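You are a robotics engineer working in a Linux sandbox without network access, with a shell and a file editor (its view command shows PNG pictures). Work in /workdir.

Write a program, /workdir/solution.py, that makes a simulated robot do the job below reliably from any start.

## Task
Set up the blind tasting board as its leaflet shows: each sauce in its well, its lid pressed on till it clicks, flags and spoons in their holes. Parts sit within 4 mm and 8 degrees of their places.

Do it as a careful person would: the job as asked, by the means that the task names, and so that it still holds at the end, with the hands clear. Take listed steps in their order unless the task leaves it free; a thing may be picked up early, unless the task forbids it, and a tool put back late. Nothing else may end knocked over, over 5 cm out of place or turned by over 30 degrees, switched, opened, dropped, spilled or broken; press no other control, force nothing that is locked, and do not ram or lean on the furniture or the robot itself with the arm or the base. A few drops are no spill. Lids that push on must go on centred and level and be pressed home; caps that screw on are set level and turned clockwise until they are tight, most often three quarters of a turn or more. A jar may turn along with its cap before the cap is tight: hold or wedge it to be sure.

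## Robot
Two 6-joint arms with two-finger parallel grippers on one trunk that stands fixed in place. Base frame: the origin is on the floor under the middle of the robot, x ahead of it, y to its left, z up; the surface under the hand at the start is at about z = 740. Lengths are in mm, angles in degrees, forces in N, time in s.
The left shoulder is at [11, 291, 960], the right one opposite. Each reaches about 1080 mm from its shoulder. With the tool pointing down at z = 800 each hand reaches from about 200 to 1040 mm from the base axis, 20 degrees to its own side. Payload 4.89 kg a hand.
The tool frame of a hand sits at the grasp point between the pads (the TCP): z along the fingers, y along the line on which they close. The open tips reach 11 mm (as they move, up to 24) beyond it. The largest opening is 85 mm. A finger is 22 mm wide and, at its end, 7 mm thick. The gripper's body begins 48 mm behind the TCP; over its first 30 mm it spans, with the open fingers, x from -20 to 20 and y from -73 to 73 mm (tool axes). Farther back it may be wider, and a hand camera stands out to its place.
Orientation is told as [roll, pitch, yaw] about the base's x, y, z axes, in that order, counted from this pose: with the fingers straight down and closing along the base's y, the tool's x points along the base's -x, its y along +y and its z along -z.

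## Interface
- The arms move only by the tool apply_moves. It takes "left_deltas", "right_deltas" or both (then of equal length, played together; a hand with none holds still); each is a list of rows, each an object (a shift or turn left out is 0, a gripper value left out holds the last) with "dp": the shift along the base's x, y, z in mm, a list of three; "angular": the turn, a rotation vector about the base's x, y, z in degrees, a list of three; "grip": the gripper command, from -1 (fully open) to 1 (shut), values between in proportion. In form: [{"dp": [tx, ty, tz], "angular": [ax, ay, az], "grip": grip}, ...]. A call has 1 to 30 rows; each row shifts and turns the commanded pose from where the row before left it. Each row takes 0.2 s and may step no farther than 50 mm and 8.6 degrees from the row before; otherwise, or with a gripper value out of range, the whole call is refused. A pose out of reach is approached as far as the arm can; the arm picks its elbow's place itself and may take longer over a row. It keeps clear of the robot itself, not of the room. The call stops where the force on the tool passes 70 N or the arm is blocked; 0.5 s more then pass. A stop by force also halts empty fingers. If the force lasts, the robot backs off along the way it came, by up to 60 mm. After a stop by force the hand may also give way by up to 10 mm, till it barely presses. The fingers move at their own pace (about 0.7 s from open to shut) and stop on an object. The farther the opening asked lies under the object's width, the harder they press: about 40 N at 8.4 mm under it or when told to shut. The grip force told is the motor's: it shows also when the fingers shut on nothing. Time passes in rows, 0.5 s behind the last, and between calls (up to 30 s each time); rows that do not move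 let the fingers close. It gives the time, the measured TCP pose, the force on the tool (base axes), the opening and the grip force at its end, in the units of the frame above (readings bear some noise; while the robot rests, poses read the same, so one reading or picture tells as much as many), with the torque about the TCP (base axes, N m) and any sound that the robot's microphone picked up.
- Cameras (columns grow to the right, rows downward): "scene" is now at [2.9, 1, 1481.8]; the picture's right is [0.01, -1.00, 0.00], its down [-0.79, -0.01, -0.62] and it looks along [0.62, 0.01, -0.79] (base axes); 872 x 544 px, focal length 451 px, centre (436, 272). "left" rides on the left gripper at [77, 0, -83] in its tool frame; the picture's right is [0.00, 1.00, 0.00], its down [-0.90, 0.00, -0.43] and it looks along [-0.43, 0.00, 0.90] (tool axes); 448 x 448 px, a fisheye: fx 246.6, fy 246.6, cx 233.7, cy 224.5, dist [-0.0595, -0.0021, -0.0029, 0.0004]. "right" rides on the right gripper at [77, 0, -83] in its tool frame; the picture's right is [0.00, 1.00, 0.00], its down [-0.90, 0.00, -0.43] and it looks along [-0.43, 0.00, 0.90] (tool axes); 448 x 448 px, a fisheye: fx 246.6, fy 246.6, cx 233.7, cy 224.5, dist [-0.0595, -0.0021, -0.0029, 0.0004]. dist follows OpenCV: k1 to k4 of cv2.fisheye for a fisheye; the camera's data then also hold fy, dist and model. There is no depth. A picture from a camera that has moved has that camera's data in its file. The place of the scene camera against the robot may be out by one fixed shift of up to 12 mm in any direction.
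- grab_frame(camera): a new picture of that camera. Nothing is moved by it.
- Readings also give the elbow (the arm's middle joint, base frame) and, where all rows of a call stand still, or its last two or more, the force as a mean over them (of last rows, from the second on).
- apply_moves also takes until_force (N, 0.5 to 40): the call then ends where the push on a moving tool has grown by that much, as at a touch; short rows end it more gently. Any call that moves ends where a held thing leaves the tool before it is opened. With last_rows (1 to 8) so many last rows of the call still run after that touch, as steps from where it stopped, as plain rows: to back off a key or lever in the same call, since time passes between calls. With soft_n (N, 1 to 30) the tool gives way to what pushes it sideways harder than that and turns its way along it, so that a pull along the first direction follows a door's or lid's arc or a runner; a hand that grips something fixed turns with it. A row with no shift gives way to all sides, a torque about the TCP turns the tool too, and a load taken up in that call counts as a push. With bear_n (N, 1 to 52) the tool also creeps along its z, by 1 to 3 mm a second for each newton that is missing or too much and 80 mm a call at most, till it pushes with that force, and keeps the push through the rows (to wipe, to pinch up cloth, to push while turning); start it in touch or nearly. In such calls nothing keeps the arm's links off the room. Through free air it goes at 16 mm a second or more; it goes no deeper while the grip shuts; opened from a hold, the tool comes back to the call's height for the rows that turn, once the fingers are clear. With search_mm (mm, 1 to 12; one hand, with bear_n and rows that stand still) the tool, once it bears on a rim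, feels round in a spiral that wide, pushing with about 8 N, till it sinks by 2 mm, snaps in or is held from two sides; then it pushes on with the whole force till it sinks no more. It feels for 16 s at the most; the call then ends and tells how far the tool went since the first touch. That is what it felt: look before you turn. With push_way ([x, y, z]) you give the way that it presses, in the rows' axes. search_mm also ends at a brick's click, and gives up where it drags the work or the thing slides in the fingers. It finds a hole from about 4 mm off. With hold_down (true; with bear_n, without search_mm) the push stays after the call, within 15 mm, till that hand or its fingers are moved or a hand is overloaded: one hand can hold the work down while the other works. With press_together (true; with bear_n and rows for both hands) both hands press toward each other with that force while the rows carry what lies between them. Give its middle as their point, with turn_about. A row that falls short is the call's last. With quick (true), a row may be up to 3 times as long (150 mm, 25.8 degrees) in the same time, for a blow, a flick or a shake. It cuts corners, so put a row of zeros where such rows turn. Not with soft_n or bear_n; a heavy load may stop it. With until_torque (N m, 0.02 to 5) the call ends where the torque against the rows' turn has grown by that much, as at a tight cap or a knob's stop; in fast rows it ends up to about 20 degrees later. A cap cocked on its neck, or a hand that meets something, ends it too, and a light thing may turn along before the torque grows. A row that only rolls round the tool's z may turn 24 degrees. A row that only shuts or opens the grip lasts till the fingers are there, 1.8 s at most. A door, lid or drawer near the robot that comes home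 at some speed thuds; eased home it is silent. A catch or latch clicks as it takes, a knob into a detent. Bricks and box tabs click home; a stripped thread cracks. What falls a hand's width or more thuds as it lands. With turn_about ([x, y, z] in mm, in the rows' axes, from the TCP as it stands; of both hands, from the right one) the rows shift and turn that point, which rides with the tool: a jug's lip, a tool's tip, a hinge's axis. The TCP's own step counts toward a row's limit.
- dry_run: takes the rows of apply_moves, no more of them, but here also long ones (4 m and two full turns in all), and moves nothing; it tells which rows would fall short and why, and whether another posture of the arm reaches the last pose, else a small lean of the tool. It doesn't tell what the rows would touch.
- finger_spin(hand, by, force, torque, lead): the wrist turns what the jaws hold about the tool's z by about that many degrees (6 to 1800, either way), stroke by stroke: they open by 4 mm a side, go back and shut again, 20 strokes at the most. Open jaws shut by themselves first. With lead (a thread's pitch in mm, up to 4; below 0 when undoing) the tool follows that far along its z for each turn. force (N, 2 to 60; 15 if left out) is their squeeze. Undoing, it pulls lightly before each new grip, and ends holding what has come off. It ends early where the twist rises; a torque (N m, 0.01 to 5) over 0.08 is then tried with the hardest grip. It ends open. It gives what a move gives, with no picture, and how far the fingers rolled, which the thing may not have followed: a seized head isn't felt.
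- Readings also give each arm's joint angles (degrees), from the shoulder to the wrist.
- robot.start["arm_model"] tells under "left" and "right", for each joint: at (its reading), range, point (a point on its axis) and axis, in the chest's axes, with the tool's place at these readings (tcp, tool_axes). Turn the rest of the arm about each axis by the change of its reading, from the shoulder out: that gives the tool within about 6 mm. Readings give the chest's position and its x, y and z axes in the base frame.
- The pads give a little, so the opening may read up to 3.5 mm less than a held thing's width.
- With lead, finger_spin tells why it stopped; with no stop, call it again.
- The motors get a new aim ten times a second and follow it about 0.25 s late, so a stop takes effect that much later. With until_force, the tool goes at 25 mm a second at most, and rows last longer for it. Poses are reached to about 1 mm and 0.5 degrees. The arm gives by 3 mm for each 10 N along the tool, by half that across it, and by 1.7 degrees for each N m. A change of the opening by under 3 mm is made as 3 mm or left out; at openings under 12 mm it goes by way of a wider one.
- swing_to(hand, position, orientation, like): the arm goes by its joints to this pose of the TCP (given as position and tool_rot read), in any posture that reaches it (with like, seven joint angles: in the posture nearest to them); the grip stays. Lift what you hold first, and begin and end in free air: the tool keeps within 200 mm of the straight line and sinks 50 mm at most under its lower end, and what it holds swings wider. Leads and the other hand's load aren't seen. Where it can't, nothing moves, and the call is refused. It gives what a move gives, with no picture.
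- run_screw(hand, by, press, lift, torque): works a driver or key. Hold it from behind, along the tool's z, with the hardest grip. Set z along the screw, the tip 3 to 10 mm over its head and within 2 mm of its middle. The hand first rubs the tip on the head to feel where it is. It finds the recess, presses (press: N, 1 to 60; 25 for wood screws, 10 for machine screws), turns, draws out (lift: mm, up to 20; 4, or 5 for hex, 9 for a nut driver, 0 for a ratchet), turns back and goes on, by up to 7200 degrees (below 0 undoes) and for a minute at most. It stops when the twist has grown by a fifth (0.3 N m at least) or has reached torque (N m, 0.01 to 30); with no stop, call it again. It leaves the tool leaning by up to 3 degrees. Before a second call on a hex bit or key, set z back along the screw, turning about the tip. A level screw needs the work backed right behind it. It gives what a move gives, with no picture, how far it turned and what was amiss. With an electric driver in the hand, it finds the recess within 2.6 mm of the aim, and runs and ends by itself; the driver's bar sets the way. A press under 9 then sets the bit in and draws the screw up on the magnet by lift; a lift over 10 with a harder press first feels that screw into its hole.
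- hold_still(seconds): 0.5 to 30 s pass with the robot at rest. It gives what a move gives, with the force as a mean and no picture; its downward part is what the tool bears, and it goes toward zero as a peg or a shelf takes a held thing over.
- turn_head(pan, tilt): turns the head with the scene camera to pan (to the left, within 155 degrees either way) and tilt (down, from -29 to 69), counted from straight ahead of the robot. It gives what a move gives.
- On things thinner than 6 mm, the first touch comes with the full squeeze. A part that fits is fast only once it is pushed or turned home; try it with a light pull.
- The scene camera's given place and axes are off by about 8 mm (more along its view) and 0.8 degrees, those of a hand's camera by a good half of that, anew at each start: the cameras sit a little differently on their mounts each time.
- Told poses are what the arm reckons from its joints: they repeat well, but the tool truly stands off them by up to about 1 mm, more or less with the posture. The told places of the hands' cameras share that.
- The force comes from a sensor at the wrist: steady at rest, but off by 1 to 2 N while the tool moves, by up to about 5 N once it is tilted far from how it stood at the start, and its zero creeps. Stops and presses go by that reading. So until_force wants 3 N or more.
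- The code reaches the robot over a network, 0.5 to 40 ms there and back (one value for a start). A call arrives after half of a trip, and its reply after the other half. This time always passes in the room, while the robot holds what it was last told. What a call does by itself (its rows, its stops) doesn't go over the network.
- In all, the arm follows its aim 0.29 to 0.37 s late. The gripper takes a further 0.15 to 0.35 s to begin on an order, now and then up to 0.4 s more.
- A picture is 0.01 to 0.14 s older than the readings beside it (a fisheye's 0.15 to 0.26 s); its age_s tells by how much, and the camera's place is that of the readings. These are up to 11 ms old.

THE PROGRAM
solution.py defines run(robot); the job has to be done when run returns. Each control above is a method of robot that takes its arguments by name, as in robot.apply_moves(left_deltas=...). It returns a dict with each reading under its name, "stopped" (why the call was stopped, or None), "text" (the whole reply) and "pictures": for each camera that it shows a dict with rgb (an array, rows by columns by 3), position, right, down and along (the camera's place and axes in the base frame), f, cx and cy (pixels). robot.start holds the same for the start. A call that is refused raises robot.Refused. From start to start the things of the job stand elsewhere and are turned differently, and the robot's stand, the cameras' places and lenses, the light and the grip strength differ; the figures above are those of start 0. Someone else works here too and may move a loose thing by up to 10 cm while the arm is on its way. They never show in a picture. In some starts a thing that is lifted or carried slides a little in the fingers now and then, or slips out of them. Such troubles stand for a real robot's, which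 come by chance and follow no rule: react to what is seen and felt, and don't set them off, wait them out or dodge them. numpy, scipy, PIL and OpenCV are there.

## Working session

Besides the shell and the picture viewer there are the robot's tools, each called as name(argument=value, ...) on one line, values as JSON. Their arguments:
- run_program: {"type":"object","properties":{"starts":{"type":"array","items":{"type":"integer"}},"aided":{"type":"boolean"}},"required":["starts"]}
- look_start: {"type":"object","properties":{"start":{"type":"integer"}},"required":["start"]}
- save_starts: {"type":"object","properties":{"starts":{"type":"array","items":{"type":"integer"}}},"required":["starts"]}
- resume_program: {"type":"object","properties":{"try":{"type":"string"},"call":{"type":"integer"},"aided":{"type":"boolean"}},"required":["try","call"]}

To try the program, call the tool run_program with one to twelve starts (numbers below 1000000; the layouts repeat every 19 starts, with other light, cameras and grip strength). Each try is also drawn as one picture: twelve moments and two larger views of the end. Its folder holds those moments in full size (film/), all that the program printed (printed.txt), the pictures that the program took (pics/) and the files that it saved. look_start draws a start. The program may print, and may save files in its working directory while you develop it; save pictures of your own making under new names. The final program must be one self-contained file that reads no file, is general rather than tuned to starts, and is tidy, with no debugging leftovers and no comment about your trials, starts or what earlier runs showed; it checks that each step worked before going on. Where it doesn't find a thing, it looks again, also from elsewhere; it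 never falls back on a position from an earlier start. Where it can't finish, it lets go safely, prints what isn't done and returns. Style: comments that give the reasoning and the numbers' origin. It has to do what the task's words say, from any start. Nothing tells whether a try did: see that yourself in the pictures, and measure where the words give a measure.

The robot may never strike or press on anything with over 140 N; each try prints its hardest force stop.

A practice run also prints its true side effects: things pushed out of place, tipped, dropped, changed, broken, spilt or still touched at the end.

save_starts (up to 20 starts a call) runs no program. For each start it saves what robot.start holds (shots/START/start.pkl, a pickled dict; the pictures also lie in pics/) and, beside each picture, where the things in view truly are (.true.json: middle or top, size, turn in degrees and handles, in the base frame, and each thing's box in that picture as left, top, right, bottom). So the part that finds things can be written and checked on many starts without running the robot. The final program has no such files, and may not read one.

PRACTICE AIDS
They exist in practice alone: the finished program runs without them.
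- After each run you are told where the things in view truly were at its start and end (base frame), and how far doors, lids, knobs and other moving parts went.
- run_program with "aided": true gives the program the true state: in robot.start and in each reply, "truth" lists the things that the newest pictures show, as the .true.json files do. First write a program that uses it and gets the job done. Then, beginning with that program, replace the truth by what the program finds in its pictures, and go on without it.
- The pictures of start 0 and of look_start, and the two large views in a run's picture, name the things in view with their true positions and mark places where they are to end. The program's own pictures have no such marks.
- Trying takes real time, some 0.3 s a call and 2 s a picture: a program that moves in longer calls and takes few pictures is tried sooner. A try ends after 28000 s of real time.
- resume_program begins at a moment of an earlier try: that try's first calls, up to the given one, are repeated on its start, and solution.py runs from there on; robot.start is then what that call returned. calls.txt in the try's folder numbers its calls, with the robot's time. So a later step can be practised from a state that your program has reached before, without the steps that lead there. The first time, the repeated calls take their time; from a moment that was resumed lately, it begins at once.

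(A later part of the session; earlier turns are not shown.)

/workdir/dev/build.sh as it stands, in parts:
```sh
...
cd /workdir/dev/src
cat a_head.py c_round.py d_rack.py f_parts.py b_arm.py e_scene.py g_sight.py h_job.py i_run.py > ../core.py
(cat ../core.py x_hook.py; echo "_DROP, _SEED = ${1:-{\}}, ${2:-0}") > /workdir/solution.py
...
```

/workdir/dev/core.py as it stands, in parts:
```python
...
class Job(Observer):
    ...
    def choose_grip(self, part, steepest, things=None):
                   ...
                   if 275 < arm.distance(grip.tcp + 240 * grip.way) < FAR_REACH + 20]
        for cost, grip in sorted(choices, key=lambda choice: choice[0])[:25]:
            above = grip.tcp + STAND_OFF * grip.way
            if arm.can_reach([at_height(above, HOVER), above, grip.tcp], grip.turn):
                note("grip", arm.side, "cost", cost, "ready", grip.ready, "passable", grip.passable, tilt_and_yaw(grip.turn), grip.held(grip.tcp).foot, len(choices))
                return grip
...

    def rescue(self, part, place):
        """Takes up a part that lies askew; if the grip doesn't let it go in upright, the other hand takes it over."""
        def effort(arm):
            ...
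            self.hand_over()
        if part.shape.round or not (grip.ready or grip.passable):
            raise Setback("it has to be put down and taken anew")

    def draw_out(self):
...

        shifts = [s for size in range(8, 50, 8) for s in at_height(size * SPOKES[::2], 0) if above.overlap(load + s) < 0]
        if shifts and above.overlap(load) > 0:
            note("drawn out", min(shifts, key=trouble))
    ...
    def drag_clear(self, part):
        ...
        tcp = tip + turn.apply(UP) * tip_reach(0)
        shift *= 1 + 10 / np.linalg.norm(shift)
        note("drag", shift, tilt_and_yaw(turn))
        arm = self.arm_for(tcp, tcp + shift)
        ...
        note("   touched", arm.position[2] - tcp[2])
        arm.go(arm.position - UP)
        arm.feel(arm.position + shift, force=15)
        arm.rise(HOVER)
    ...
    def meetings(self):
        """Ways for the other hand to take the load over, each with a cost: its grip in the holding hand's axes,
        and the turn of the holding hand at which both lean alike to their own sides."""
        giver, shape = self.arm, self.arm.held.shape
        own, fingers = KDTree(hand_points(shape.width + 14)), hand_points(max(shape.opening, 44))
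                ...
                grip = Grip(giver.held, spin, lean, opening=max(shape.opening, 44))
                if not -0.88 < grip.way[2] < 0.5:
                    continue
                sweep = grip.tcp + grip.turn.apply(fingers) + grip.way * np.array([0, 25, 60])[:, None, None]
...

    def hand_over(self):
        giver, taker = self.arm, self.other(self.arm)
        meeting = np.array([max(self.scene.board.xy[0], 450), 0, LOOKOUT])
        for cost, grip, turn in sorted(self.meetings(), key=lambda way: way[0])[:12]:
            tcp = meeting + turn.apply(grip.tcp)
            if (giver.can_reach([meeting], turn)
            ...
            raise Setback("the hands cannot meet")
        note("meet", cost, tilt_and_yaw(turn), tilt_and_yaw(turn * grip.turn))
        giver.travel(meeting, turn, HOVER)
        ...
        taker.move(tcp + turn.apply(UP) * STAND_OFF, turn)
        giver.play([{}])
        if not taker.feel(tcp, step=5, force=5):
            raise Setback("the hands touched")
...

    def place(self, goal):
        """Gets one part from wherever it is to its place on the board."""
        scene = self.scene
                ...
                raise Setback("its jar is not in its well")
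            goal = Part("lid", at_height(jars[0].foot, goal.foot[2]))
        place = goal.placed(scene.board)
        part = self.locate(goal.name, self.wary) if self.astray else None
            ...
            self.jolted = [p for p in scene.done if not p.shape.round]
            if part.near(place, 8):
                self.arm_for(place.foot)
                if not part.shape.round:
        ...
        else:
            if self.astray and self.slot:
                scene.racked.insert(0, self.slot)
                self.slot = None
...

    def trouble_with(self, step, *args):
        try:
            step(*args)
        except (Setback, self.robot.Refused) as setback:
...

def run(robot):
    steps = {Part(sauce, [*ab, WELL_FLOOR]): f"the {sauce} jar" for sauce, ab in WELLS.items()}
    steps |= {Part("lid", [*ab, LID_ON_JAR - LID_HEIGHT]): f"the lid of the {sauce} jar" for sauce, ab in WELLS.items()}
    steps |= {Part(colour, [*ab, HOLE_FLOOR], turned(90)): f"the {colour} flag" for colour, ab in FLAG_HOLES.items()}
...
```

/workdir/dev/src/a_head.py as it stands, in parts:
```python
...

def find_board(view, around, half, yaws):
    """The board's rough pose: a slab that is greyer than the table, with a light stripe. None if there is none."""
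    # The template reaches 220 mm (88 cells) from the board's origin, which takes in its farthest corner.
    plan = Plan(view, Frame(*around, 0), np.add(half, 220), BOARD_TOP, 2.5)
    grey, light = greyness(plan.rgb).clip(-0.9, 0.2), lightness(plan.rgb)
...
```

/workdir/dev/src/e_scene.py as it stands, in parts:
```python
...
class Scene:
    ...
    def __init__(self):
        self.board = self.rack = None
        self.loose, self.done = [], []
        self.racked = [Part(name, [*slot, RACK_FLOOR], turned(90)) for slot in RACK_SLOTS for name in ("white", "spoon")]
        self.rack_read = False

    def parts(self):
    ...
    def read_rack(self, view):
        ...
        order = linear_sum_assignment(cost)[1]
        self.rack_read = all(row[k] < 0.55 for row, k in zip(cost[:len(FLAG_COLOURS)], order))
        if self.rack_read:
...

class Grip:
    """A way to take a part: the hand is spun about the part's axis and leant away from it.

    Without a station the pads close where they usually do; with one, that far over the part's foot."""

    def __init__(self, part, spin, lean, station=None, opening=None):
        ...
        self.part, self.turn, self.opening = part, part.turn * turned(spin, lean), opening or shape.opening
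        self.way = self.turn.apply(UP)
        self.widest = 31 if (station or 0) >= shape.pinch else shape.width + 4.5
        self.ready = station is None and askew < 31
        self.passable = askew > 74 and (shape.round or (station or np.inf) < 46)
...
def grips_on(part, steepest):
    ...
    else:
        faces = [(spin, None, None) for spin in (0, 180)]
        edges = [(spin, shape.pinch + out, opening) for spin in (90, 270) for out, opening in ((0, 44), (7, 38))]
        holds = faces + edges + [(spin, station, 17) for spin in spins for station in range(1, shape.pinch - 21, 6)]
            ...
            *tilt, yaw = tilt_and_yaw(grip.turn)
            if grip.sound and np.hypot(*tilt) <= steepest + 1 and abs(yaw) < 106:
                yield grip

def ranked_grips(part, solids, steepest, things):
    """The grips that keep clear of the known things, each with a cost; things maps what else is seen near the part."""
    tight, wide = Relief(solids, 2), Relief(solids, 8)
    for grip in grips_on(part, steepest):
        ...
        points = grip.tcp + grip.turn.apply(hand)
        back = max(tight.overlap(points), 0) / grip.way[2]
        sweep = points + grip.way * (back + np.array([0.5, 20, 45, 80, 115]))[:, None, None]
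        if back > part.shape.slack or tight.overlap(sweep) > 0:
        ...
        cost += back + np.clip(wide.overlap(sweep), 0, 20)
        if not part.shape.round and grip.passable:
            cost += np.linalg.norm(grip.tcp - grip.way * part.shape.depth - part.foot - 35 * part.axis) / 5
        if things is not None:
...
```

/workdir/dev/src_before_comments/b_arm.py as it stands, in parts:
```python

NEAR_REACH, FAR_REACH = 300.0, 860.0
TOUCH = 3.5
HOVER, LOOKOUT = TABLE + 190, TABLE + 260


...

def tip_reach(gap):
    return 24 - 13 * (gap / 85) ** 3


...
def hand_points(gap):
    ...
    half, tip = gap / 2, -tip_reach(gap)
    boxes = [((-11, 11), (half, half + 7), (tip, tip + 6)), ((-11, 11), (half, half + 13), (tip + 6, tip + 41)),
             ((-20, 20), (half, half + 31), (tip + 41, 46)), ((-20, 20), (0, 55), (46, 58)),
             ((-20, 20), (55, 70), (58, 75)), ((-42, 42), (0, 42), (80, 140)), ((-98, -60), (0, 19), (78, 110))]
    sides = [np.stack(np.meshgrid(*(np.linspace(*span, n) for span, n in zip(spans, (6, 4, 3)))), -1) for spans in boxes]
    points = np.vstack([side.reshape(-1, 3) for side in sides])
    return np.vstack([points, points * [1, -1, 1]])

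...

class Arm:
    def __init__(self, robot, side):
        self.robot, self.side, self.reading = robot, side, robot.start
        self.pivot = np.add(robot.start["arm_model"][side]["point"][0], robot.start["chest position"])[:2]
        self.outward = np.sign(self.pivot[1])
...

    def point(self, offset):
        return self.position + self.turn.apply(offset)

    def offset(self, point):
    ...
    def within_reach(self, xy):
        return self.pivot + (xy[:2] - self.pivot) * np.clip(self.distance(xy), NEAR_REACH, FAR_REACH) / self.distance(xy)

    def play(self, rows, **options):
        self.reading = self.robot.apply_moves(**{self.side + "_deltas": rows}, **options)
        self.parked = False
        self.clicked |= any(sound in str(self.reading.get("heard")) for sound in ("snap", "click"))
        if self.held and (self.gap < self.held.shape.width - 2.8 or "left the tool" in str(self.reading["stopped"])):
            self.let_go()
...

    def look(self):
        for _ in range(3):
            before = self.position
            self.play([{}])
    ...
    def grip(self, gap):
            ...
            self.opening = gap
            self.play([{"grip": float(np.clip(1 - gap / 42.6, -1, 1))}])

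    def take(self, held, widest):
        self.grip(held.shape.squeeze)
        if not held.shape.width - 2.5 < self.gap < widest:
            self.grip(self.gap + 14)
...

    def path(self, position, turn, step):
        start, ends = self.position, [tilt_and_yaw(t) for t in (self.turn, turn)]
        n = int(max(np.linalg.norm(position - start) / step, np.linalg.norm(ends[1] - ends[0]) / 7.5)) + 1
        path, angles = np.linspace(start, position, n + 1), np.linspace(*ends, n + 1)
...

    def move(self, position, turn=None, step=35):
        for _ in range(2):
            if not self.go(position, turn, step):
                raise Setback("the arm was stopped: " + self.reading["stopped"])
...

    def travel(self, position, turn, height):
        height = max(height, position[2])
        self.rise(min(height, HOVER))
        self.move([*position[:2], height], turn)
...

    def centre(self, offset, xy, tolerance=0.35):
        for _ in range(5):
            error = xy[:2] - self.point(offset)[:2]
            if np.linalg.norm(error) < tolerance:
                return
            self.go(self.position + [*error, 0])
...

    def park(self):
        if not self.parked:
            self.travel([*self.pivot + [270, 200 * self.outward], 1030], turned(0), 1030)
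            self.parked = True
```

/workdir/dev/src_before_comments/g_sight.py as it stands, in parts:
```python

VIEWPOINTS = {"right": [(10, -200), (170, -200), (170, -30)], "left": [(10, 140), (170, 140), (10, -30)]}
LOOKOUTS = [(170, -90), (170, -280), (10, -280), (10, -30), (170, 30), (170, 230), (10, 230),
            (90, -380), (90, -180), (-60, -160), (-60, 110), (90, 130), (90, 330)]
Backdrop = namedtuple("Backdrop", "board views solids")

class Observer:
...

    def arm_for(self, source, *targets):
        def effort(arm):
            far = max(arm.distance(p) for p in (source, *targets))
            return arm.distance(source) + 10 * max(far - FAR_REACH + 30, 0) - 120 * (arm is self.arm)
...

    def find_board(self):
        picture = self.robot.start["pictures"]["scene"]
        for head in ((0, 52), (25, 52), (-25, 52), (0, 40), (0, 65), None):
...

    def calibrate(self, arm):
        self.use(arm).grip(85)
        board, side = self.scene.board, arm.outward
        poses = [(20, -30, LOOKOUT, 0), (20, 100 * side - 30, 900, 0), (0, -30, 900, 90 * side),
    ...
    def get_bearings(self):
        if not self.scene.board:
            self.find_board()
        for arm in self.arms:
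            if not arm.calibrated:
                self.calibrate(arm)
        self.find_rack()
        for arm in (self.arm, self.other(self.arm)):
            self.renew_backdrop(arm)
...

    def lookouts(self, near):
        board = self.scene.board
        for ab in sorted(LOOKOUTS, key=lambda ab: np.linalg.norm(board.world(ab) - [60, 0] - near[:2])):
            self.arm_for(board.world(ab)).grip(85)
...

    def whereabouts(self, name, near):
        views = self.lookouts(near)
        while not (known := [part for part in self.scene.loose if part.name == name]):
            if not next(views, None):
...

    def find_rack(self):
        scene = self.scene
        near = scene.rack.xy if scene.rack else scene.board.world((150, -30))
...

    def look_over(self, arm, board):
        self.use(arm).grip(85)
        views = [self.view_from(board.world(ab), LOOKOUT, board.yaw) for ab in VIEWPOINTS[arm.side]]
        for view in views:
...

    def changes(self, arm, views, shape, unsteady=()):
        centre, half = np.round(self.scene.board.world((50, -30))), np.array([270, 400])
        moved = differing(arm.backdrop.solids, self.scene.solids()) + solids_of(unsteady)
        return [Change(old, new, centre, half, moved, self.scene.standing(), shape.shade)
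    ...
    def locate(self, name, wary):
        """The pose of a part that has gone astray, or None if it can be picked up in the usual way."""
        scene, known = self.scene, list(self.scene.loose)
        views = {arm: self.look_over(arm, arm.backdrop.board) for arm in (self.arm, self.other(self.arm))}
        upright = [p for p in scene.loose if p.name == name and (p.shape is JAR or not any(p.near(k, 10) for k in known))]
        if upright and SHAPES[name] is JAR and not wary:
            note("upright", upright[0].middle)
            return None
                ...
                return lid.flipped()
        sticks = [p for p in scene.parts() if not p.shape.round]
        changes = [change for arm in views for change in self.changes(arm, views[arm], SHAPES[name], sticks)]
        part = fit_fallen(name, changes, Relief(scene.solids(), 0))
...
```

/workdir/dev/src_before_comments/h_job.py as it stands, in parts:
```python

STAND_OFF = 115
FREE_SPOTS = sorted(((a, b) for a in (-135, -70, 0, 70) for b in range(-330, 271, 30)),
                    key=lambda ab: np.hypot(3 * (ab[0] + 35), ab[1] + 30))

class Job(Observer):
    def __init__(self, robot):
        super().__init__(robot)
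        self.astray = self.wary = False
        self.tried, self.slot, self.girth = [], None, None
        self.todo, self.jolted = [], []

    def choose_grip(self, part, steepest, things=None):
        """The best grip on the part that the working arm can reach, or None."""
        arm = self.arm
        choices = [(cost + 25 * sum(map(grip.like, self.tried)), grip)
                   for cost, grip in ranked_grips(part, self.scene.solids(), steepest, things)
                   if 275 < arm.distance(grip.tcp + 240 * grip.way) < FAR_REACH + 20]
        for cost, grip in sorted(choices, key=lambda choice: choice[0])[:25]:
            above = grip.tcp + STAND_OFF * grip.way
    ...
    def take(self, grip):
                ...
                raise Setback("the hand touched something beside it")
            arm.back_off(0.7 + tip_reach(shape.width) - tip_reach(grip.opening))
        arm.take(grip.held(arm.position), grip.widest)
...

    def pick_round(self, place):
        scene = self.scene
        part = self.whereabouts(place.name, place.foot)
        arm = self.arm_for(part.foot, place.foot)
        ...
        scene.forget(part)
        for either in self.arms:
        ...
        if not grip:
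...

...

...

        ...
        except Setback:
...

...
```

```bash
cd /workdir/dev; cat > c3.py <<'EOF'
from ed import *
f='b_arm.py'
sub('a_head.py',('def find_board(view, around, half, yaws):','def find_board(view, near, half, yaws):'),('Frame(*around, 0)','Frame(*near, 0)'))
sub(f,
('''NEAR_REACH, FAR_REACH = 300.0, 860.0
TOUCH = 3.5
HOVER, LOOKOUT = TABLE + 190, TABLE + 260
''','''# ---- An arm ----

# Level distances from the shoulder within which a hand that points down can work at all the heights used here.
NEAR_REACH, FAR_REACH = 300.0, 860.0
# The lightest touch that the wrist can tell: it reads up to 2 N off while it moves.
TOUCH = 3.5
# At HOVER empty fingers clear the tallest thing, a spoon, by 50 mm. From LOOKOUT a picture takes in the whole board.
HOVER, LOOKOUT = TABLE + 190, TABLE + 260
'''),
('''def tip_reach(gap):
''','''def tip_reach(gap):
    """How far the fingertips reach past the TCP: 11 mm when open and, as they swing in, 24 mm when shut."""
'''),
('''    boxes = [((-11, 11), (half, half + 7), (tip, tip + 6)), ((-11, 11), (half, half + 13), (tip + 6, tip + 41)),
             ((-20, 20), (half, half + 31), (tip + 41, 46)), ((-20, 20), (0, 55), (46, 58)),
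             ((-20, 20), (55, 70), (58, 75)), ((-42, 42), (0, 42), (80, 140)), ((-98, -60), (0, 19), (78, 110))]
    sides = [np.stack(np.meshgrid(*(np.linspace(*span, n) for span, n in zip(spans, (6, 4, 3)))), -1) for spans in boxes]
    points = np.vstack([side.reshape(-1, 3) for side in sides])
''','''    boxes = [((-11, 11), (half, half + 7), (tip, tip + 6)), ((-11, 11), (half, half + 13), (tip + 6, tip + 41)),
             ((-20, 20), (half, half + 31), (tip + 41, 46)), ((-20, 20), (0, 55), (46, 58)),
             ((-20, 20), (55, 70), (58, 75)), ((-42, 42), (0, 42), (80, 140)), ((-98, -60), (0, 19), (78, 110))]
    grids = [np.meshgrid(*(np.linspace(*span, n) for span, n in zip(spans, (6, 4, 3)))) for spans in boxes]
    points = np.vstack([np.stack(grid, -1).reshape(-1, 3) for grid in grids])
'''),
('''class Arm:
''','''class Arm:
    """One arm with its hand, its camera and what it holds. The hand's axes are the base's when it points down."""

'''),
('''    def point(self, offset):
''','''    def point(self, offset):
        """From the hand's axes to the base's; offset does the reverse."""
'''),
('''        return self.pivot + (xy[:2] - self.pivot) * np.clip(self.distance(xy), NEAR_REACH, FAR_REACH) / self.distance(xy)
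''','''        distance = self.distance(xy)
        return self.pivot + (xy[:2] - self.pivot) * np.clip(distance, NEAR_REACH, FAR_REACH) / distance
'''),
('''    def play(self, rows, **options):
''','''    def play(self, rows, **options):
        """Runs these rows; False if the call was stopped. Notices a click, and a load that is lost."""
'''),
('''        if self.held and (self.gap <''','''        # A load that leaves lets the fingers close on to the gap asked for, which is 4.5 mm or more under its width.
        if self.held and (self.gap <'''),
('''    def look(self):
''','''    def look(self):
        """A picture is older than the pose told with it, so the arm has to be at rest for it."""
'''),
('''            self.play([{"grip": float(np.clip(1 - gap / 42.6, -1, 1))}])
''','''            self.play([{"grip": float(np.clip(1 - gap / 42.6, -1, 1))}])  # -1 is a gap of 85.2 mm
'''),
('''    def take(self, held, widest):
''','''    def take(self, held, widest):
        """Closes the fingers, and checks by their gap that they have the part and nothing else."""
'''),
('''    def path(self, position, turn, step):
''','''    def path(self, position, turn, step):
        """Poses along the straight way there, bent outward where that would pass too near the shoulder."""
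'''),
('''    def move(self, position, turn=None, step=35):
''','''    def move(self, position, turn=None, step=35):
        """Like go, through free air, where anything but arriving is a setback."""
'''),
('''    def travel(self, position, turn, height):
''','''    def travel(self, position, turn, height):
        """Goes up, across at that height, and down."""
'''),
('''    def centre(self, offset, xy, tolerance=0.35):
        for _ in range(5):
            error = xy[:2] - self.point(offset)[:2]
            if np.linalg.norm(error) < tolerance:
''','''    def centre(self, offset, xy):
        """Brings a point of the hand over xy. A move ends up to 1 mm off, which the readings show and can undo."""
        for _ in range(5):
            error = xy[:2] - self.point(offset)[:2]
            if np.linalg.norm(error) < 0.35:
'''),
('''    def park(self):
''','''    def park(self):
        """Waits high up and out to its side, clear of the other arm and its pictures."""
'''),
)
f='e_scene.py'
sub(f,
('''        self.loose, self.done = [], []
        self.racked = [Part(name, [*slot, RACK_FLOOR], turned(90)) for slot in RACK_SLOTS for name in ("white", "spoon")]
''','''        self.loose, self.done = [], []
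        # Till the rack has been read, each of its slots is given room for both a flag and a spoon.
        self.racked = [Part(name, [*ab, RACK_FLOOR], turned(90)) for ab in RACK_SLOTS for name in ("white", "spoon")]
'''),
('''        self.rack_read = all(''','''        # A flag is within about 0.35 of its own colour, and 0.7 or more from the others' and from bare wood.
        self.rack_read = all('''),
('''class Grip:
    """A way to take a part: the hand is spun about the part's axis and leant away from it.

    Without a station the pads close where they usually do; with one, that far over the part's foot."""
''','''# ---- Ways to take a part ----

class Grip:
    """A way to take a part: the hand is spun about the part's axis and leant away from it.

    Without a station the pads close where they usually do; with one, that far over the part's foot.
    ready: the part can go straight to its place, the hand leaning by 30 degrees at most.
    passable: it sticks out of the fingers far enough for the other hand to take it over.
    sound: the pads lie on it well enough to hold it."""
'''),
('''        self.way = self.turn.apply(UP)
        self.widest = 31 if (station or 0) >= shape.pinch else shape.width + 4.5
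''','''        self.way = self.turn.apply(UP)  # from the fingertips to the wrist
        self.widest = 31 if (station or 0) >= shape.pinch else shape.width + 4.5  # a plate is 28 mm from edge to edge
'''),
('''    else:
        faces = [''','''    else:  # a stick is taken by its head's faces, by its head's edges, or somewhere along its stem
        faces = ['''),
('''            if grip.sound and np.hypot(*tilt) <= steepest + 1 and abs(yaw) < 106:
''','''            if grip.sound and np.hypot(*tilt) <= steepest + 1 and abs(yaw) < 106:  # within the wrist's easy range
'''),
('''    """The grips that keep clear of the known things, each with a cost; things maps what else is seen near the part."""
''','''    """The grips that keep 2 mm clear of the known things on their way in, each with a cost.

    Cheap is a grip that needs no further handling, is upright and deep, and keeps away from the known things and
    from whatever else the map of things shows near the part."""
'''),
('''        back = max(tight.overlap(points), 0) / grip.way[2]
''','''        back = max(tight.overlap(points), 0) / grip.way[2]  # by how much the hand will stop short
'''),
('''        if not part.shape.round and grip.passable:
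''','''        if not part.shape.round and grip.passable:  # a stem is best held at its middle
'''),
)
EOF
python c3.py; bash build.sh; awk 'length>120{print FILENAME": "FNR": "length}' src/[a-i]_*.py; grep -n "tolerance\|centre(" src/*.py
```

```text
_DROP, _SEED = {}, 0
src/g_sight.py: 167: 122
src/h_job.py: 24: 165
src/i_run.py: 38: 121
src/b_arm.py:180:    def centre(self, offset, xy):
src/h_job.py:160:        arm.centre(arm.held.foot, place.foot)
src/h_job.py:186:                arm.centre(-UP * 20, spoon.foot)
```

```bash
cd /workdir/dev; cat > c4.py <<'EOF'
from ed import *
f='g_sight.py'
sub(f,
('''VIEWPOINTS = {"right"''','''# ---- Looking about ----

# Places for the hand, in the board's frame. The viewpoints see the board and the rack's side of it from directions
# far enough apart to tell heights; the lookouts, whose pictures overlap, cover the table to some 450 mm either side.
VIEWPOINTS = {"right"'''),
('''Backdrop = namedtuple(''','''# An arm's pictures from its viewpoints, with the board's pose that these went by and the things known at the time.
Backdrop = namedtuple('''),
('''    def arm_for(self, source, *targets):
''','''    def arm_for(self, source, *targets):
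        """The nearer arm that reaches all these points; the working arm gets a lead, as changing takes time."""
'''),
('''    def find_board(self):
        picture =''','''    def spot_board(self):
        """Finds the board roughly with the head camera; failing that, clears the view and turns the head."""
        picture ='''),
('''            self.find_board()
''','''            self.spot_board()
'''),
('''    def calibrate(self, arm):
''','''    def calibrate(self, arm):
        """The told mount is off by more than a hole is wide. Turning the hand over the board shows by how much."""
'''),
('''        self.find_rack()
        for arm in (self.arm''','''        self.spot_rack()
        for arm in (self.arm'''),
('''    def find_rack(self):
''','''    def spot_rack(self):
'''),
('''                self.find_rack()
''','''                self.spot_rack()
'''),
('''    def lookouts(self, near):
''','''    def lookouts(self, near):
        """Pictures of the table from one lookout after the other, starting near this point."""
'''),
('''    def whereabouts(self, name, near):
''','''    def whereabouts(self, name, near):
        """The nearest loose part of that name; looks about if none is known."""
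'''),
('''    def look_over(self, arm, board):
''','''    def look_over(self, arm, board):
        """The pictures from this arm's viewpoints."""
'''),
('''    def changes(self, arm, views, shape, unsteady=()):
''','''    def changes(self, arm, views, shape, unsteady=()):
        """What is new in these pictures against the arm's backdrop, but for what is known to have moved."""
'''),
('''        """The pose of a part that has gone astray, or None if it can be picked up in the usual way."""
''','''        """The pose of a part that has gone astray, or None if it is to be picked up in the usual way.

        A jar that seems to stand on the table is taken at its word, unless that has just failed and left us wary."""
'''),
('''        upright = [p for p in scene.loose if p.name == name and (p.shape is JAR or not any(p.near(k, 10) for k in known))]
''','''        upright = [p for p in scene.loose
                   if p.name == name and (p.shape is JAR or not any(p.near(other, 10) for other in known))]
'''),
('''        sticks = [p for p in scene.parts() if not p.shape.round]
''','''        sticks = [p for p in scene.parts() if not p.shape.round]  # they are loose in their holes and may have stirred
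'''),
)
EOF
python c4.py; grep -n "find_rack\|find_board" src/*.py; bash build.sh; awk 'length>120{print FILENAME": "FNR": "length}' src/[a-i]_*.py
```

```text
src/a_head.py:180:def find_board(view, near, half, yaws):
src/d_rack.py:5:def find_rack(view, frame, half):
src/g_sight.py:51:            self.scene.board = find_board(View(picture), (550, 0), (350, 450), range(-40, 41, 2))
src/g_sight.py:68:        self.scene.board = find_board(views[0], board.xy, (110, 110), board.yaw + np.arange(-20, 21, 2)) or board
src/g_sight.py:97:            rough = find_board(view, known.xy, (120, 120), known.yaw + np.arange(-30, 31, 2))
src/g_sight.py:126:            rough = find_rack(view, Frame(*near, scene.board.yaw), (130, 170))
src/x_collect.py:13:    board=find_board(View(robot.start['pictures']['scene']),(550,0),(350,450),np.arange(-30,31,2))
_DROP, _SEED = {}, 0
src/h_job.py: 24: 165
src/i_run.py: 38: 121
```

```bash
cd /workdir/dev; cat > c5.py <<'EOF'
from ed import *
f='h_job.py'
sub(f,
('''STAND_OFF = 115
FREE_SPOTS =''','''# ---- Doing the job ----

# A grip is begun from this far back: there the fingertips clear all, and the camera sees the part between them.
STAND_OFF = 115
# Spots about the board where a part may be put down, those in line with its long axis first.
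FREE_SPOTS ='''),
('''class Job(Observer):
    def __init__(self, robot):
        super().__init__(robot)
        self.astray = self.wary = False
        self.tried, self.slot, self.girth = [], None, None
        self.todo, self.jolted = [], []
''','''class Job(Observer):
    def __init__(self, robot):
        super().__init__(robot)
        self.todo = []  # the goals: parts as they are to stand in the board's frame
        self.jolted = []  # the sticks that stood on the board when something fell
        self.astray = False  # the current part has been touched, so after a setback it may be anywhere
        self.wary = False  # it has been taken to stand upright once already
        self.tried = []  # the grips tried on it
        self.slot = None  # where in the rack it stood
        self.girth = None  # the radius with which its top showed when it was taken
'''),
('''        """The best grip on the part that the working arm can reach, or None."""
''','''        """The best grip on the part that the working arm can reach, or None. A grip that has failed costs more."""
'''),
('''                   if 275 < arm.distance(grip.tcp + 240 * grip.way) < FAR_REACH + 20]
''','''                   if NEAR_REACH - 25 < arm.distance(grip.tcp + 240 * grip.way) < FAR_REACH + 20]  # at the wrist
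'''),
('''            arm.back_off(0.7 + tip_reach''','''            # The tips stand on something, and would dig into it as they swing in.
            arm.back_off(0.7 + tip_reach'''),
('''    def pick_round(self, place):
''','''    def pick_round(self, place):
        """Takes a jar or lid off the table. It is looked at anew up to the last moment, as someone may move it."""
'''),
('''        for either in self.arms:
            either.backdrop.solids.extend(part.solids())
''','''        for either in self.arms:  # the backdrops may show it at this spot, which is about to change
            either.backdrop.solids.extend(part.solids())
'''),
('''    def facing_stick(self, stick, askew=0):
''','''    def facing_stick(self, stick, askew=0):
        """The upright grip on the faces of a stick's head, with the camera on the arm's own side."""
'''),
('''    def pick_stick(self, place):
''','''    def pick_stick(self, place):
        """Draws a flag or spoon out of the rack."""
'''),
('''        except Setback:
            scene.racked.insert(0, stick)
''','''        except Setback:  # lost on the way up, it most likely fell back into its slot
            scene.racked.insert(0, stick)
'''),
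('''        hole = Frame(*grip.part.foot[:2], scene.rack.yaw)
''','''        # The emptied hole shows where the stem truly stood, and so where it now sits across the fingers.
        hole = Frame(*grip.part.foot[:2], scene.rack.yaw)
'''),
('''        """Takes the TCP over xy, no higher than the load needs to clear what stands on the way."""
''','''        """Takes the TCP over xy, with the load 12 mm over what stands on the way: if it slips, it won't fall far."""
'''),
('''        path[:, 2] = (need - 18 * (apart - 1).clip(0)).max(1)
''','''        path[:, 2] = (need - 18 * (apart - 1).clip(0)).max(1)  # ramps of 18 mm a row lead up to each high spot
'''),
('''        guard = {"until_force": 12} if len(self.tried) > 1 else {}
''','''        guard = {"until_force": 12} if len(self.tried) > 1 else {}  # after a mishap the load's pose is less sure
'''),
('''        if shape.round and self.girth and (seen := self.sight_load(view)):
''','''        # If it has slid in the fingers, its top shows elsewhere; how large it shows tells how far off it now is.
        if shape.round and self.girth and (seen := self.sight_load(view)):
'''),
('''    def seat(self, place):
''','''    def seat(self, place):
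        """Lowers the load till it touches. If that is short of the bottom, it sits on the rim and feels for the way in."""
'''.replace("Lowers the load till it touches. If that is short of the bottom, it sits on the rim and feels for the way in.","Lowers the load till it touches; if that is on the rim of its well or hole, feels round for the way in.")),
('''                    arm.play([{}] * 2, soft_n=2)
''','''                    arm.play([{}] * 2, soft_n=2)  # takes out the side push that the search leaves
'''),
('''        """Presses on the lid's middle with the shut fingertips, harder step by step, till it clicks."""
''','''        """Presses on the lid's middle with the shut fingertips, harder step by step, till it clicks.

        The arm gives 3 mm for 10 N, so each step adds about 8 N. A push fit takes 45 N at the most."""
'''),
('''    def finish(self, goal):
        """Checks that the part is in its place, presses a lid home, and enters it as done."""
''','''    def finish(self, goal):
        """Checks in new pictures that the part is in its place, presses a lid home, and enters it as done."""
'''),
)
EOF
python c5.py; bash build.sh; awk 'length>120{print FILENAME": "FNR": "length}' src/[a-i]_*.py; grep -n "def facing_stick" -A4 src/h_job.py;  grep -h "grip \(left\|right\)" /workdir/runs/022*/notes.txt | head -0; grep -h "picked" /workdir/runs/022*31*/notes.txt | head
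```

```text
_DROP, _SEED = {}, 0
src/h_job.py: 32: 165
src/i_run.py: 38: 121
95:    def facing_stick(self, stick, askew=0):
96-        """The upright grip on the faces of a stick's head, with the camera on the arm's own side."""
97-        return Grip(stick, 90 + 90 * self.arm.outward + askew, 0)
98-
99-    def pinch(self, stick):
[1158] picked white hole None [ -0.01  -0.   -84.  ] 4.8
[1195] picked blue hole [-0.34 -0.04] [  0.15  -0.   -85.5 ] 4.8
[1303] picked pink hole [ 0.16 -0.12] [  0.34  -0.   -85.5 ] 4.8
[1353] picked teal hole [-0.11  0.27] [  0.08   0.   -85.3 ] 4.8
[1431] picked black hole [ 0.27 -0.43] [ -0.56   0.   -85.6 ] 4.8
[1471] picked white hole [0.11 0.05] [ -0.81   0.   -85.9 ] 4.8
[1525] picked purple hole [0.   0.32] [ -0.81   0.   -85.5 ] 4.8
[1565] picked spoon hole [0.34 0.06] [  -0.13   -0.   -102.4 ] 4.4
[1601] picked spoon hole [0.06 0.45] [  -0.2    0.  -100.8] 4.4
```

```bash
cd /workdir/dev; cat > c6.py <<'EOF'
from ed import *
f='i_run.py'
sub(f,
('''    def rescue(self, part, place):
''','''
    # -- After a slip --

    def rescue(self, part, place):
'''),
('''        if part.shape.round or not (grip.ready or grip.passable):
''','''        # A jar or lid is always taken anew from the table, where its middle can be measured well.
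        if part.shape.round or not (grip.ready or grip.passable):
'''),
('''        shifts = [s for size in range(8, 50, 8) for s in at_height(size * SPOKES[::2], 0) if above.overlap(load + s) < 0]
''','''        shifts = [shift for size in range(8, 50, 8) for shift in at_height(size * SPOKES[::2], 0)
                  if above.overlap(load + shift) < 0]
'''),
('''        shift *= 1 + 10 / np.linalg.norm(shift)
''','''        shift *= 1 + 10 / np.linalg.norm(shift)  # the part lags behind the fingers a little
'''),
('''        arm.go(arm.position - UP)
''','''        arm.go(arm.position - UP)  # a millimetre past the touch, for the pads to get a hold
'''),
('''        """Ways for the other hand to take the load over, each with a cost: its grip in the holding hand's axes,
        and the turn of the holding hand at which both lean alike to their own sides."""
''','''        """Ways for the other hand to take the load over.

        Each has a cost, the grip in the holding hand's axes, and the turn of the holding hand at which both hands
        lean alike to their own sides."""
'''),
('''                if not -0.88 < grip.way[2] < 0.5:
''','''                if not -0.88 < grip.way[2] < 0.5:  # the hands have to stand between 60 and 150 degrees apart
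'''),
('''    def hand_over(self):
''','''    def hand_over(self):
        """The other hand takes the load by its head, in mid-air between the shoulders."""
'''),
('''        for cost, grip, turn in sorted(self.meetings(), key=lambda way: way[0])[:12]:
''','''        for _, grip, turn in sorted(self.meetings(), key=lambda way: way[0])[:12]:
'''),
('''note("meet", cost, ''','''note("meet", '''),
('''        giver.play([{}])
''','''        giver.play([{}])  # checks that the load is still there
'''),
('''    def place(self, goal):
''','''    # -- The whole --

    def place(self, goal):
'''),
('''            goal = Part("lid", at_height(jars[0].foot, goal.foot[2]))
''','''            goal = Part("lid", at_height(jars[0].foot, goal.foot[2]))  # centred on the jar, which has play in its well
'''),
('''            if part.near(place, 8):
''','''            if part.near(place, 8):  # it dropped into its place
'''),
('''            if self.astray and self.slot:
''','''            if self.astray and self.slot:  # a stick that shows nowhere else is still in the rack
'''),
('''    def trouble_with(self, step, *args):
''','''    def trouble_with(self, step, *args):
        """Runs a step; gives what went wrong, or None."""
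'''),
('''def run(robot):
''','''def run(robot):
    # The leaflet's steps in its order, each with the words by which to report it.
'''),
)
sub('h_job.py',('''        for cost, grip in sorted(choices, key=lambda choice: choice[0])[:25]:''','''        for _, grip in sorted(choices, key=lambda choice: choice[0])[:25]:'''),
('''"cost", cost, "ready"''','''"cost", _, "ready"'''))
EOF
python c6.py; bash build.sh; awk 'length>120{print FILENAME": "FNR": "length}' src/[a-i]_*.py
cat > final.py <<'EOF'
import re,ast,sys
src=open('/workdir/dev/core.py').read().split('\n')
out=[l for l in src if not re.match(r'\s*(note|keep)\(',l)]
s='\n'.join(out).rstrip()+'\n'
t=ast.parse(s)
assert not re.search(r'\b(note|keep)\(',s)
assert max(map(len,s.split('\n')))<=120
# unused names
names={}
for n in ast.walk(t):
    if isinstance(n,ast.Name) and isinstance(n.ctx,ast.Load): names[n.id]=1
    if isinstance(n,ast.Attribute) and isinstance(n.ctx,ast.Load): names[n.attr]=1
for n in ast.walk(t):
    if isinstance(n,(ast.FunctionDef,ast.ClassDef)) and n.name not in names and n.name not in('run','__init__'): print('unused def',n.name)
    if isinstance(n,ast.Attribute) and isinstance(n.ctx,ast.Store) and n.attr not in names: print('unused attr',n.attr)
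    if isinstance(n,ast.FunctionDef):
        st={x.id for x in ast.walk(n) if isinstance(x,ast.Name) and isinstance(x.ctx,ast.Store)}|{a.arg for a in n.args.args}
        ld={x.id for x in ast.walk(n) if isinstance(x,ast.Name) and isinstance(x.ctx,ast.Load)}
        if st-ld-{'_','self','cls'}: print('unused local',n.name,st-ld-{'_'})
for n in t.body:
    if isinstance(n,ast.Assign):
        for x in ast.walk(n):
            if isinstance(x,ast.Name) and isinstance(x.ctx,ast.Store) and x.id not in names: print('unused const',x.id)
open(sys.argv[1] if len(sys.argv)>1 else '/workdir/solution.py','w').write(s)
print(len(out),'lines')
EOF
python final.py /tmp/fin.py
```

```text
_DROP, _SEED = {}, 0
src/h_job.py: 32: 162
1844 lines
```

```bash
cd /workdir/dev; python final.py; cp /workdir/solution.py final_v1.py; head -c 600 /workdir/solution.py; df -h /workdir | tail -1
```

```text
1844 lines
"""Sets up the blind tasting board as its leaflet shows: six jars, their lids, six flags and two spoons, in that order.

All is found with the hand cameras, which are first calibrated against the board itself. Each part is taken, felt
home in its place, and checked there. A part that slips away is found again by what has changed in the pictures, and
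is taken up however it lies. Lengths are in mm, angles in degrees and forces in N.
"""
from collections import namedtuple
from functools import cache

import cv2
import numpy as np
from scipy import ndimage
from scipy.optimize import least_squares,/dev/vda        252G   11G   71G  13% /
```

run_program(starts=[42,43])

```text
start 42: the program ran to its end; ended at 1312 s after 957 calls; force stops 0; side effects: none; picture: runs/023_start42/film.png
truly, at the start (base frame, mm): barbecue sauce sample middle [649.0, -112.0, 760.0], turned 71.0 degrees; pink flag middle [625.0, 163.0, 786.0], turned -91.0 degrees; mustard sample middle [386.0, -159.0, 760.0], turned 74.0 degrees; blue flag middle [625.0, 295.0, 786.0], turned -91.0 degrees; ketchup sample middle [373.0, -28.0, 760.0], turned -167.0 degrees; white flag middle [622.0, 71.0, 786.0], turned -91.0 degrees; relish sample middle [452.0, -275.0, 760.0], turned 65.0 degrees; purple flag middle [628.0, 247.0, 786.0], turned -91.0 degrees; burger sauce sample middle [374.0, -306.0, 760.0], turned -179.0 degrees; black flag middle [623.0, 115.0, 786.0], turned -91.0 degrees; mayonnaise sample middle [586.0, -292.0, 760.0], turned -28.0 degrees; teal flag middle [624.0, 203.0, 786.0], turned -91.0 degrees; tasting spoon middle [622.0, 29.0, 798.0], turned -91.0 degrees; tasting spoon middle [621.0, -15.0, 798.0], turned -91.0 degrees; sample lid middle [360.0, 93.0, 746.0], turned 44.0 degrees; sample lid middle [609.0, 376.0, 746.0], turned 149.0 degrees
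truly, at the end (base frame, mm): barbecue sauce sample middle [534.0, 180.0, 774.0], turned 27.0 degrees; pink flag middle [535.0, 139.0, 788.0], turned -90.0 degrees; mustard sample middle [534.0, 88.0, 774.0], turned 75.0 degrees; blue flag middle [532.0, 47.0, 788.0], turned -90.0 degrees; ketchup sample middle [534.0, -4.0, 774.0], turned -167.0 degrees; white flag middle [534.0, -49.0, 788.0], turned -90.0 degrees; relish sample middle [470.0, 180.0, 774.0], turned 65.0 degrees; purple flag middle [470.0, 136.0, 788.0], turned -90.0 degrees; burger sauce sample middle [469.0, 88.0, 774.0], turned -147.0 degrees; black flag middle [470.0, 43.0, 788.0], turned -90.0 degrees; mayonnaise sample middle [471.0, -4.0, 774.0], turned -44.0 degrees; teal flag middle [471.0, -49.0, 788.0], turned -90.0 degrees; tasting spoon middle [471.0, -87.0, 800.0], turned -90.0 degrees; tasting spoon middle [534.0, -87.0, 800.0], turned -90.0 degrees; sample lid middle [534.0, -4.0, 793.0], turned 88.0 degrees; sample lid middle [470.0, 180.0, 793.0], turned 169.0 degrees

start 43: the program ran to its end; ended at 1413 s after 973 calls; force stops 0; side effects: none; picture: runs/023_start43/film.png
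truly, at the start (base frame, mm): barbecue sauce sample middle [530.0, -180.0, 760.0], turned -13.0 degrees; pink flag middle [548.0, 65.0, 786.0], turned -77.0 degrees; mustard sample middle [324.0, -312.0, 760.0], turned -79.0 degrees; blue flag middle [515.0, 193.0, 786.0], turned -77.0 degrees; ketchup sample middle [576.0, -370.0, 760.0], turned -7.0 degrees; white flag middle [567.0, -24.0, 786.0], turned -77.0 degrees; relish sample middle [647.0, -270.0, 760.0], turned 14.0 degrees; purple flag middle [529.0, 148.0, 786.0], turned -77.0 degrees; burger sauce sample middle [275.0, -141.0, 760.0], turned -53.0 degrees; black flag middle [557.0, 19.0, 786.0], turned -77.0 degrees; mayonnaise sample middle [561.0, -288.0, 760.0], turned -105.0 degrees; teal flag middle [537.0, 104.0, 786.0], turned -77.0 degrees; tasting spoon middle [577.0, -65.0, 798.0], turned -77.0 degrees; tasting spoon middle [587.0, -108.0, 798.0], turned -77.0 degrees; sample lid middle [600.0, 266.0, 746.0], turned -20.0 degrees; sample lid middle [256.0, 70.0, 746.0], turned 38.0 degrees
truly, at the end (base frame, mm): barbecue sauce sample middle [434.0, 129.0, 774.0], turned -12.0 degrees; pink flag middle [436.0, 87.0, 788.0], turned -90.0 degrees; mustard sample middle [435.0, 38.0, 774.0], turned -79.0 degrees; blue flag middle [434.0, -3.0, 788.0], turned -90.0 degrees; ketchup sample middle [434.0, -55.0, 774.0], turned -8.0 degrees; white flag middle [435.0, -98.0, 788.0], turned -89.0 degrees; relish sample middle [369.0, 130.0, 774.0], turned 12.0 degrees; purple flag middle [368.0, 89.0, 788.0], turned -90.0 degrees; burger sauce sample middle [370.0, 38.0, 774.0], turned -54.0 degrees; black flag middle [371.0, -5.0, 788.0], turned -89.0 degrees; mayonnaise sample middle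 [371.0, -54.0, 774.0], turned -104.0 degrees; teal flag middle [368.0, -95.0, 788.0], turned -88.0 degrees; tasting spoon middle [434.0, -137.0, 800.0], turned -89.0 degrees; tasting spoon middle [371.0, -137.0, 800.0], turned -90.0 degrees; sample lid middle [371.0, -54.0, 793.0], turned -19.0 degrees; sample lid middle [434.0, -55.0, 793.0], turned -7.0 degrees
```

View /workdir/runs/023_start42/film.png

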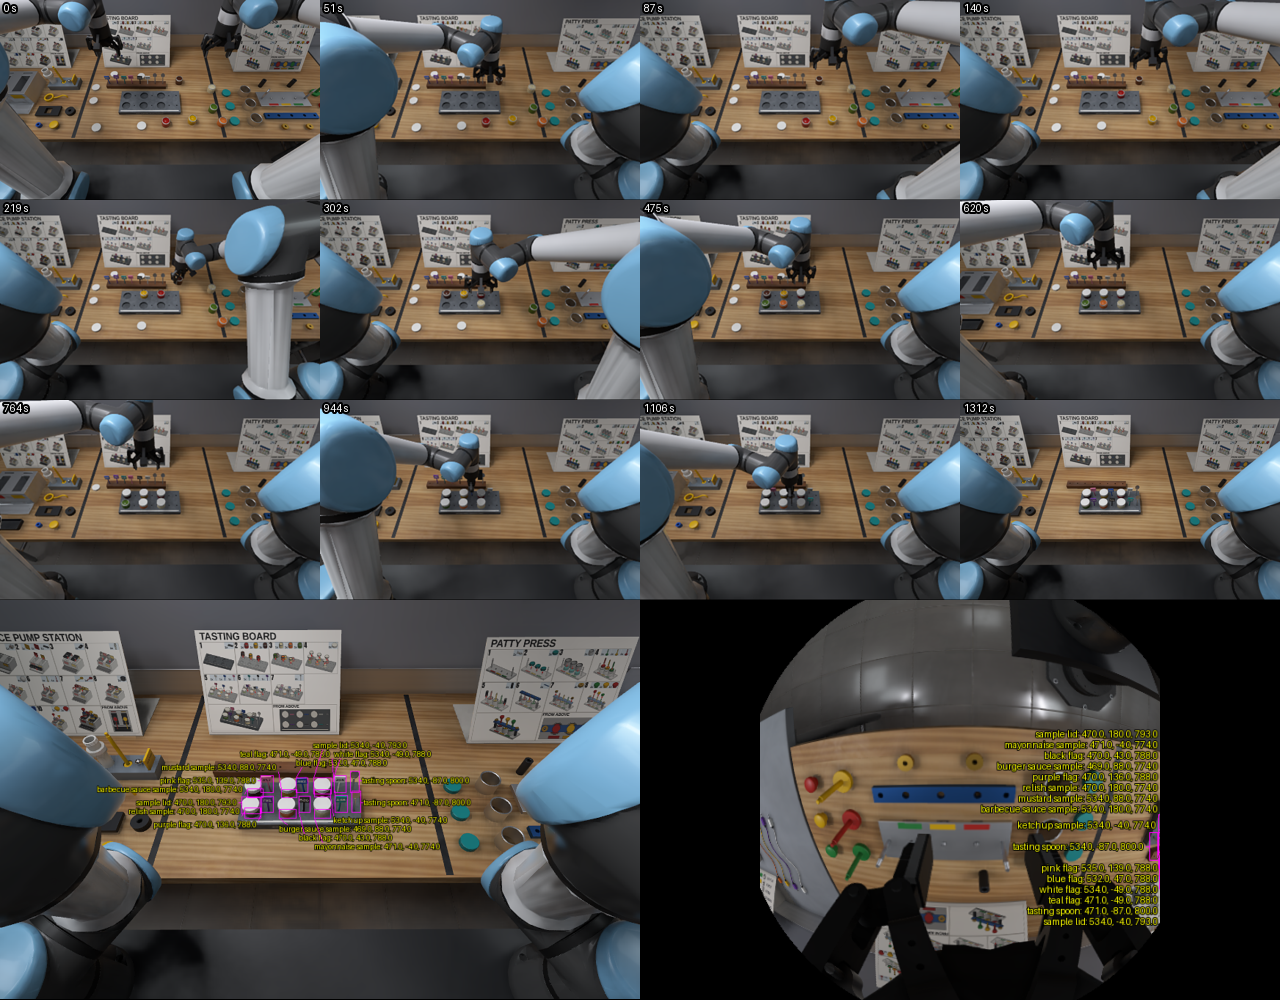

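```bash
cd /workdir/runs; for d in 023*; do echo $d; cat $d/printed.txt; ls $d; grep -ci "snap\|click" $d/calls.txt; done; head -5 023_start42/calls.txt | cut -c1-300
```

```text
023_start42
calls.txt
film
film.png
pics
printed.txt
solution.py
0
023_start43
calls.txt
film
film.png
pics
printed.txt
solution.py
0
1 5.0 s apply_moves
2 5.9 s apply_moves
3 8.4 s apply_moves
4 9.3 s apply_moves
5 9.3 s grab_frame
```

```bash
cd /workdir/dev; bash build.sh '{"jar":.15,"lid":.15,"stick":.3}' 11
```

```text
_DROP, _SEED = {"jar":.15,"lid":.15,"stick":.3}, 11
```

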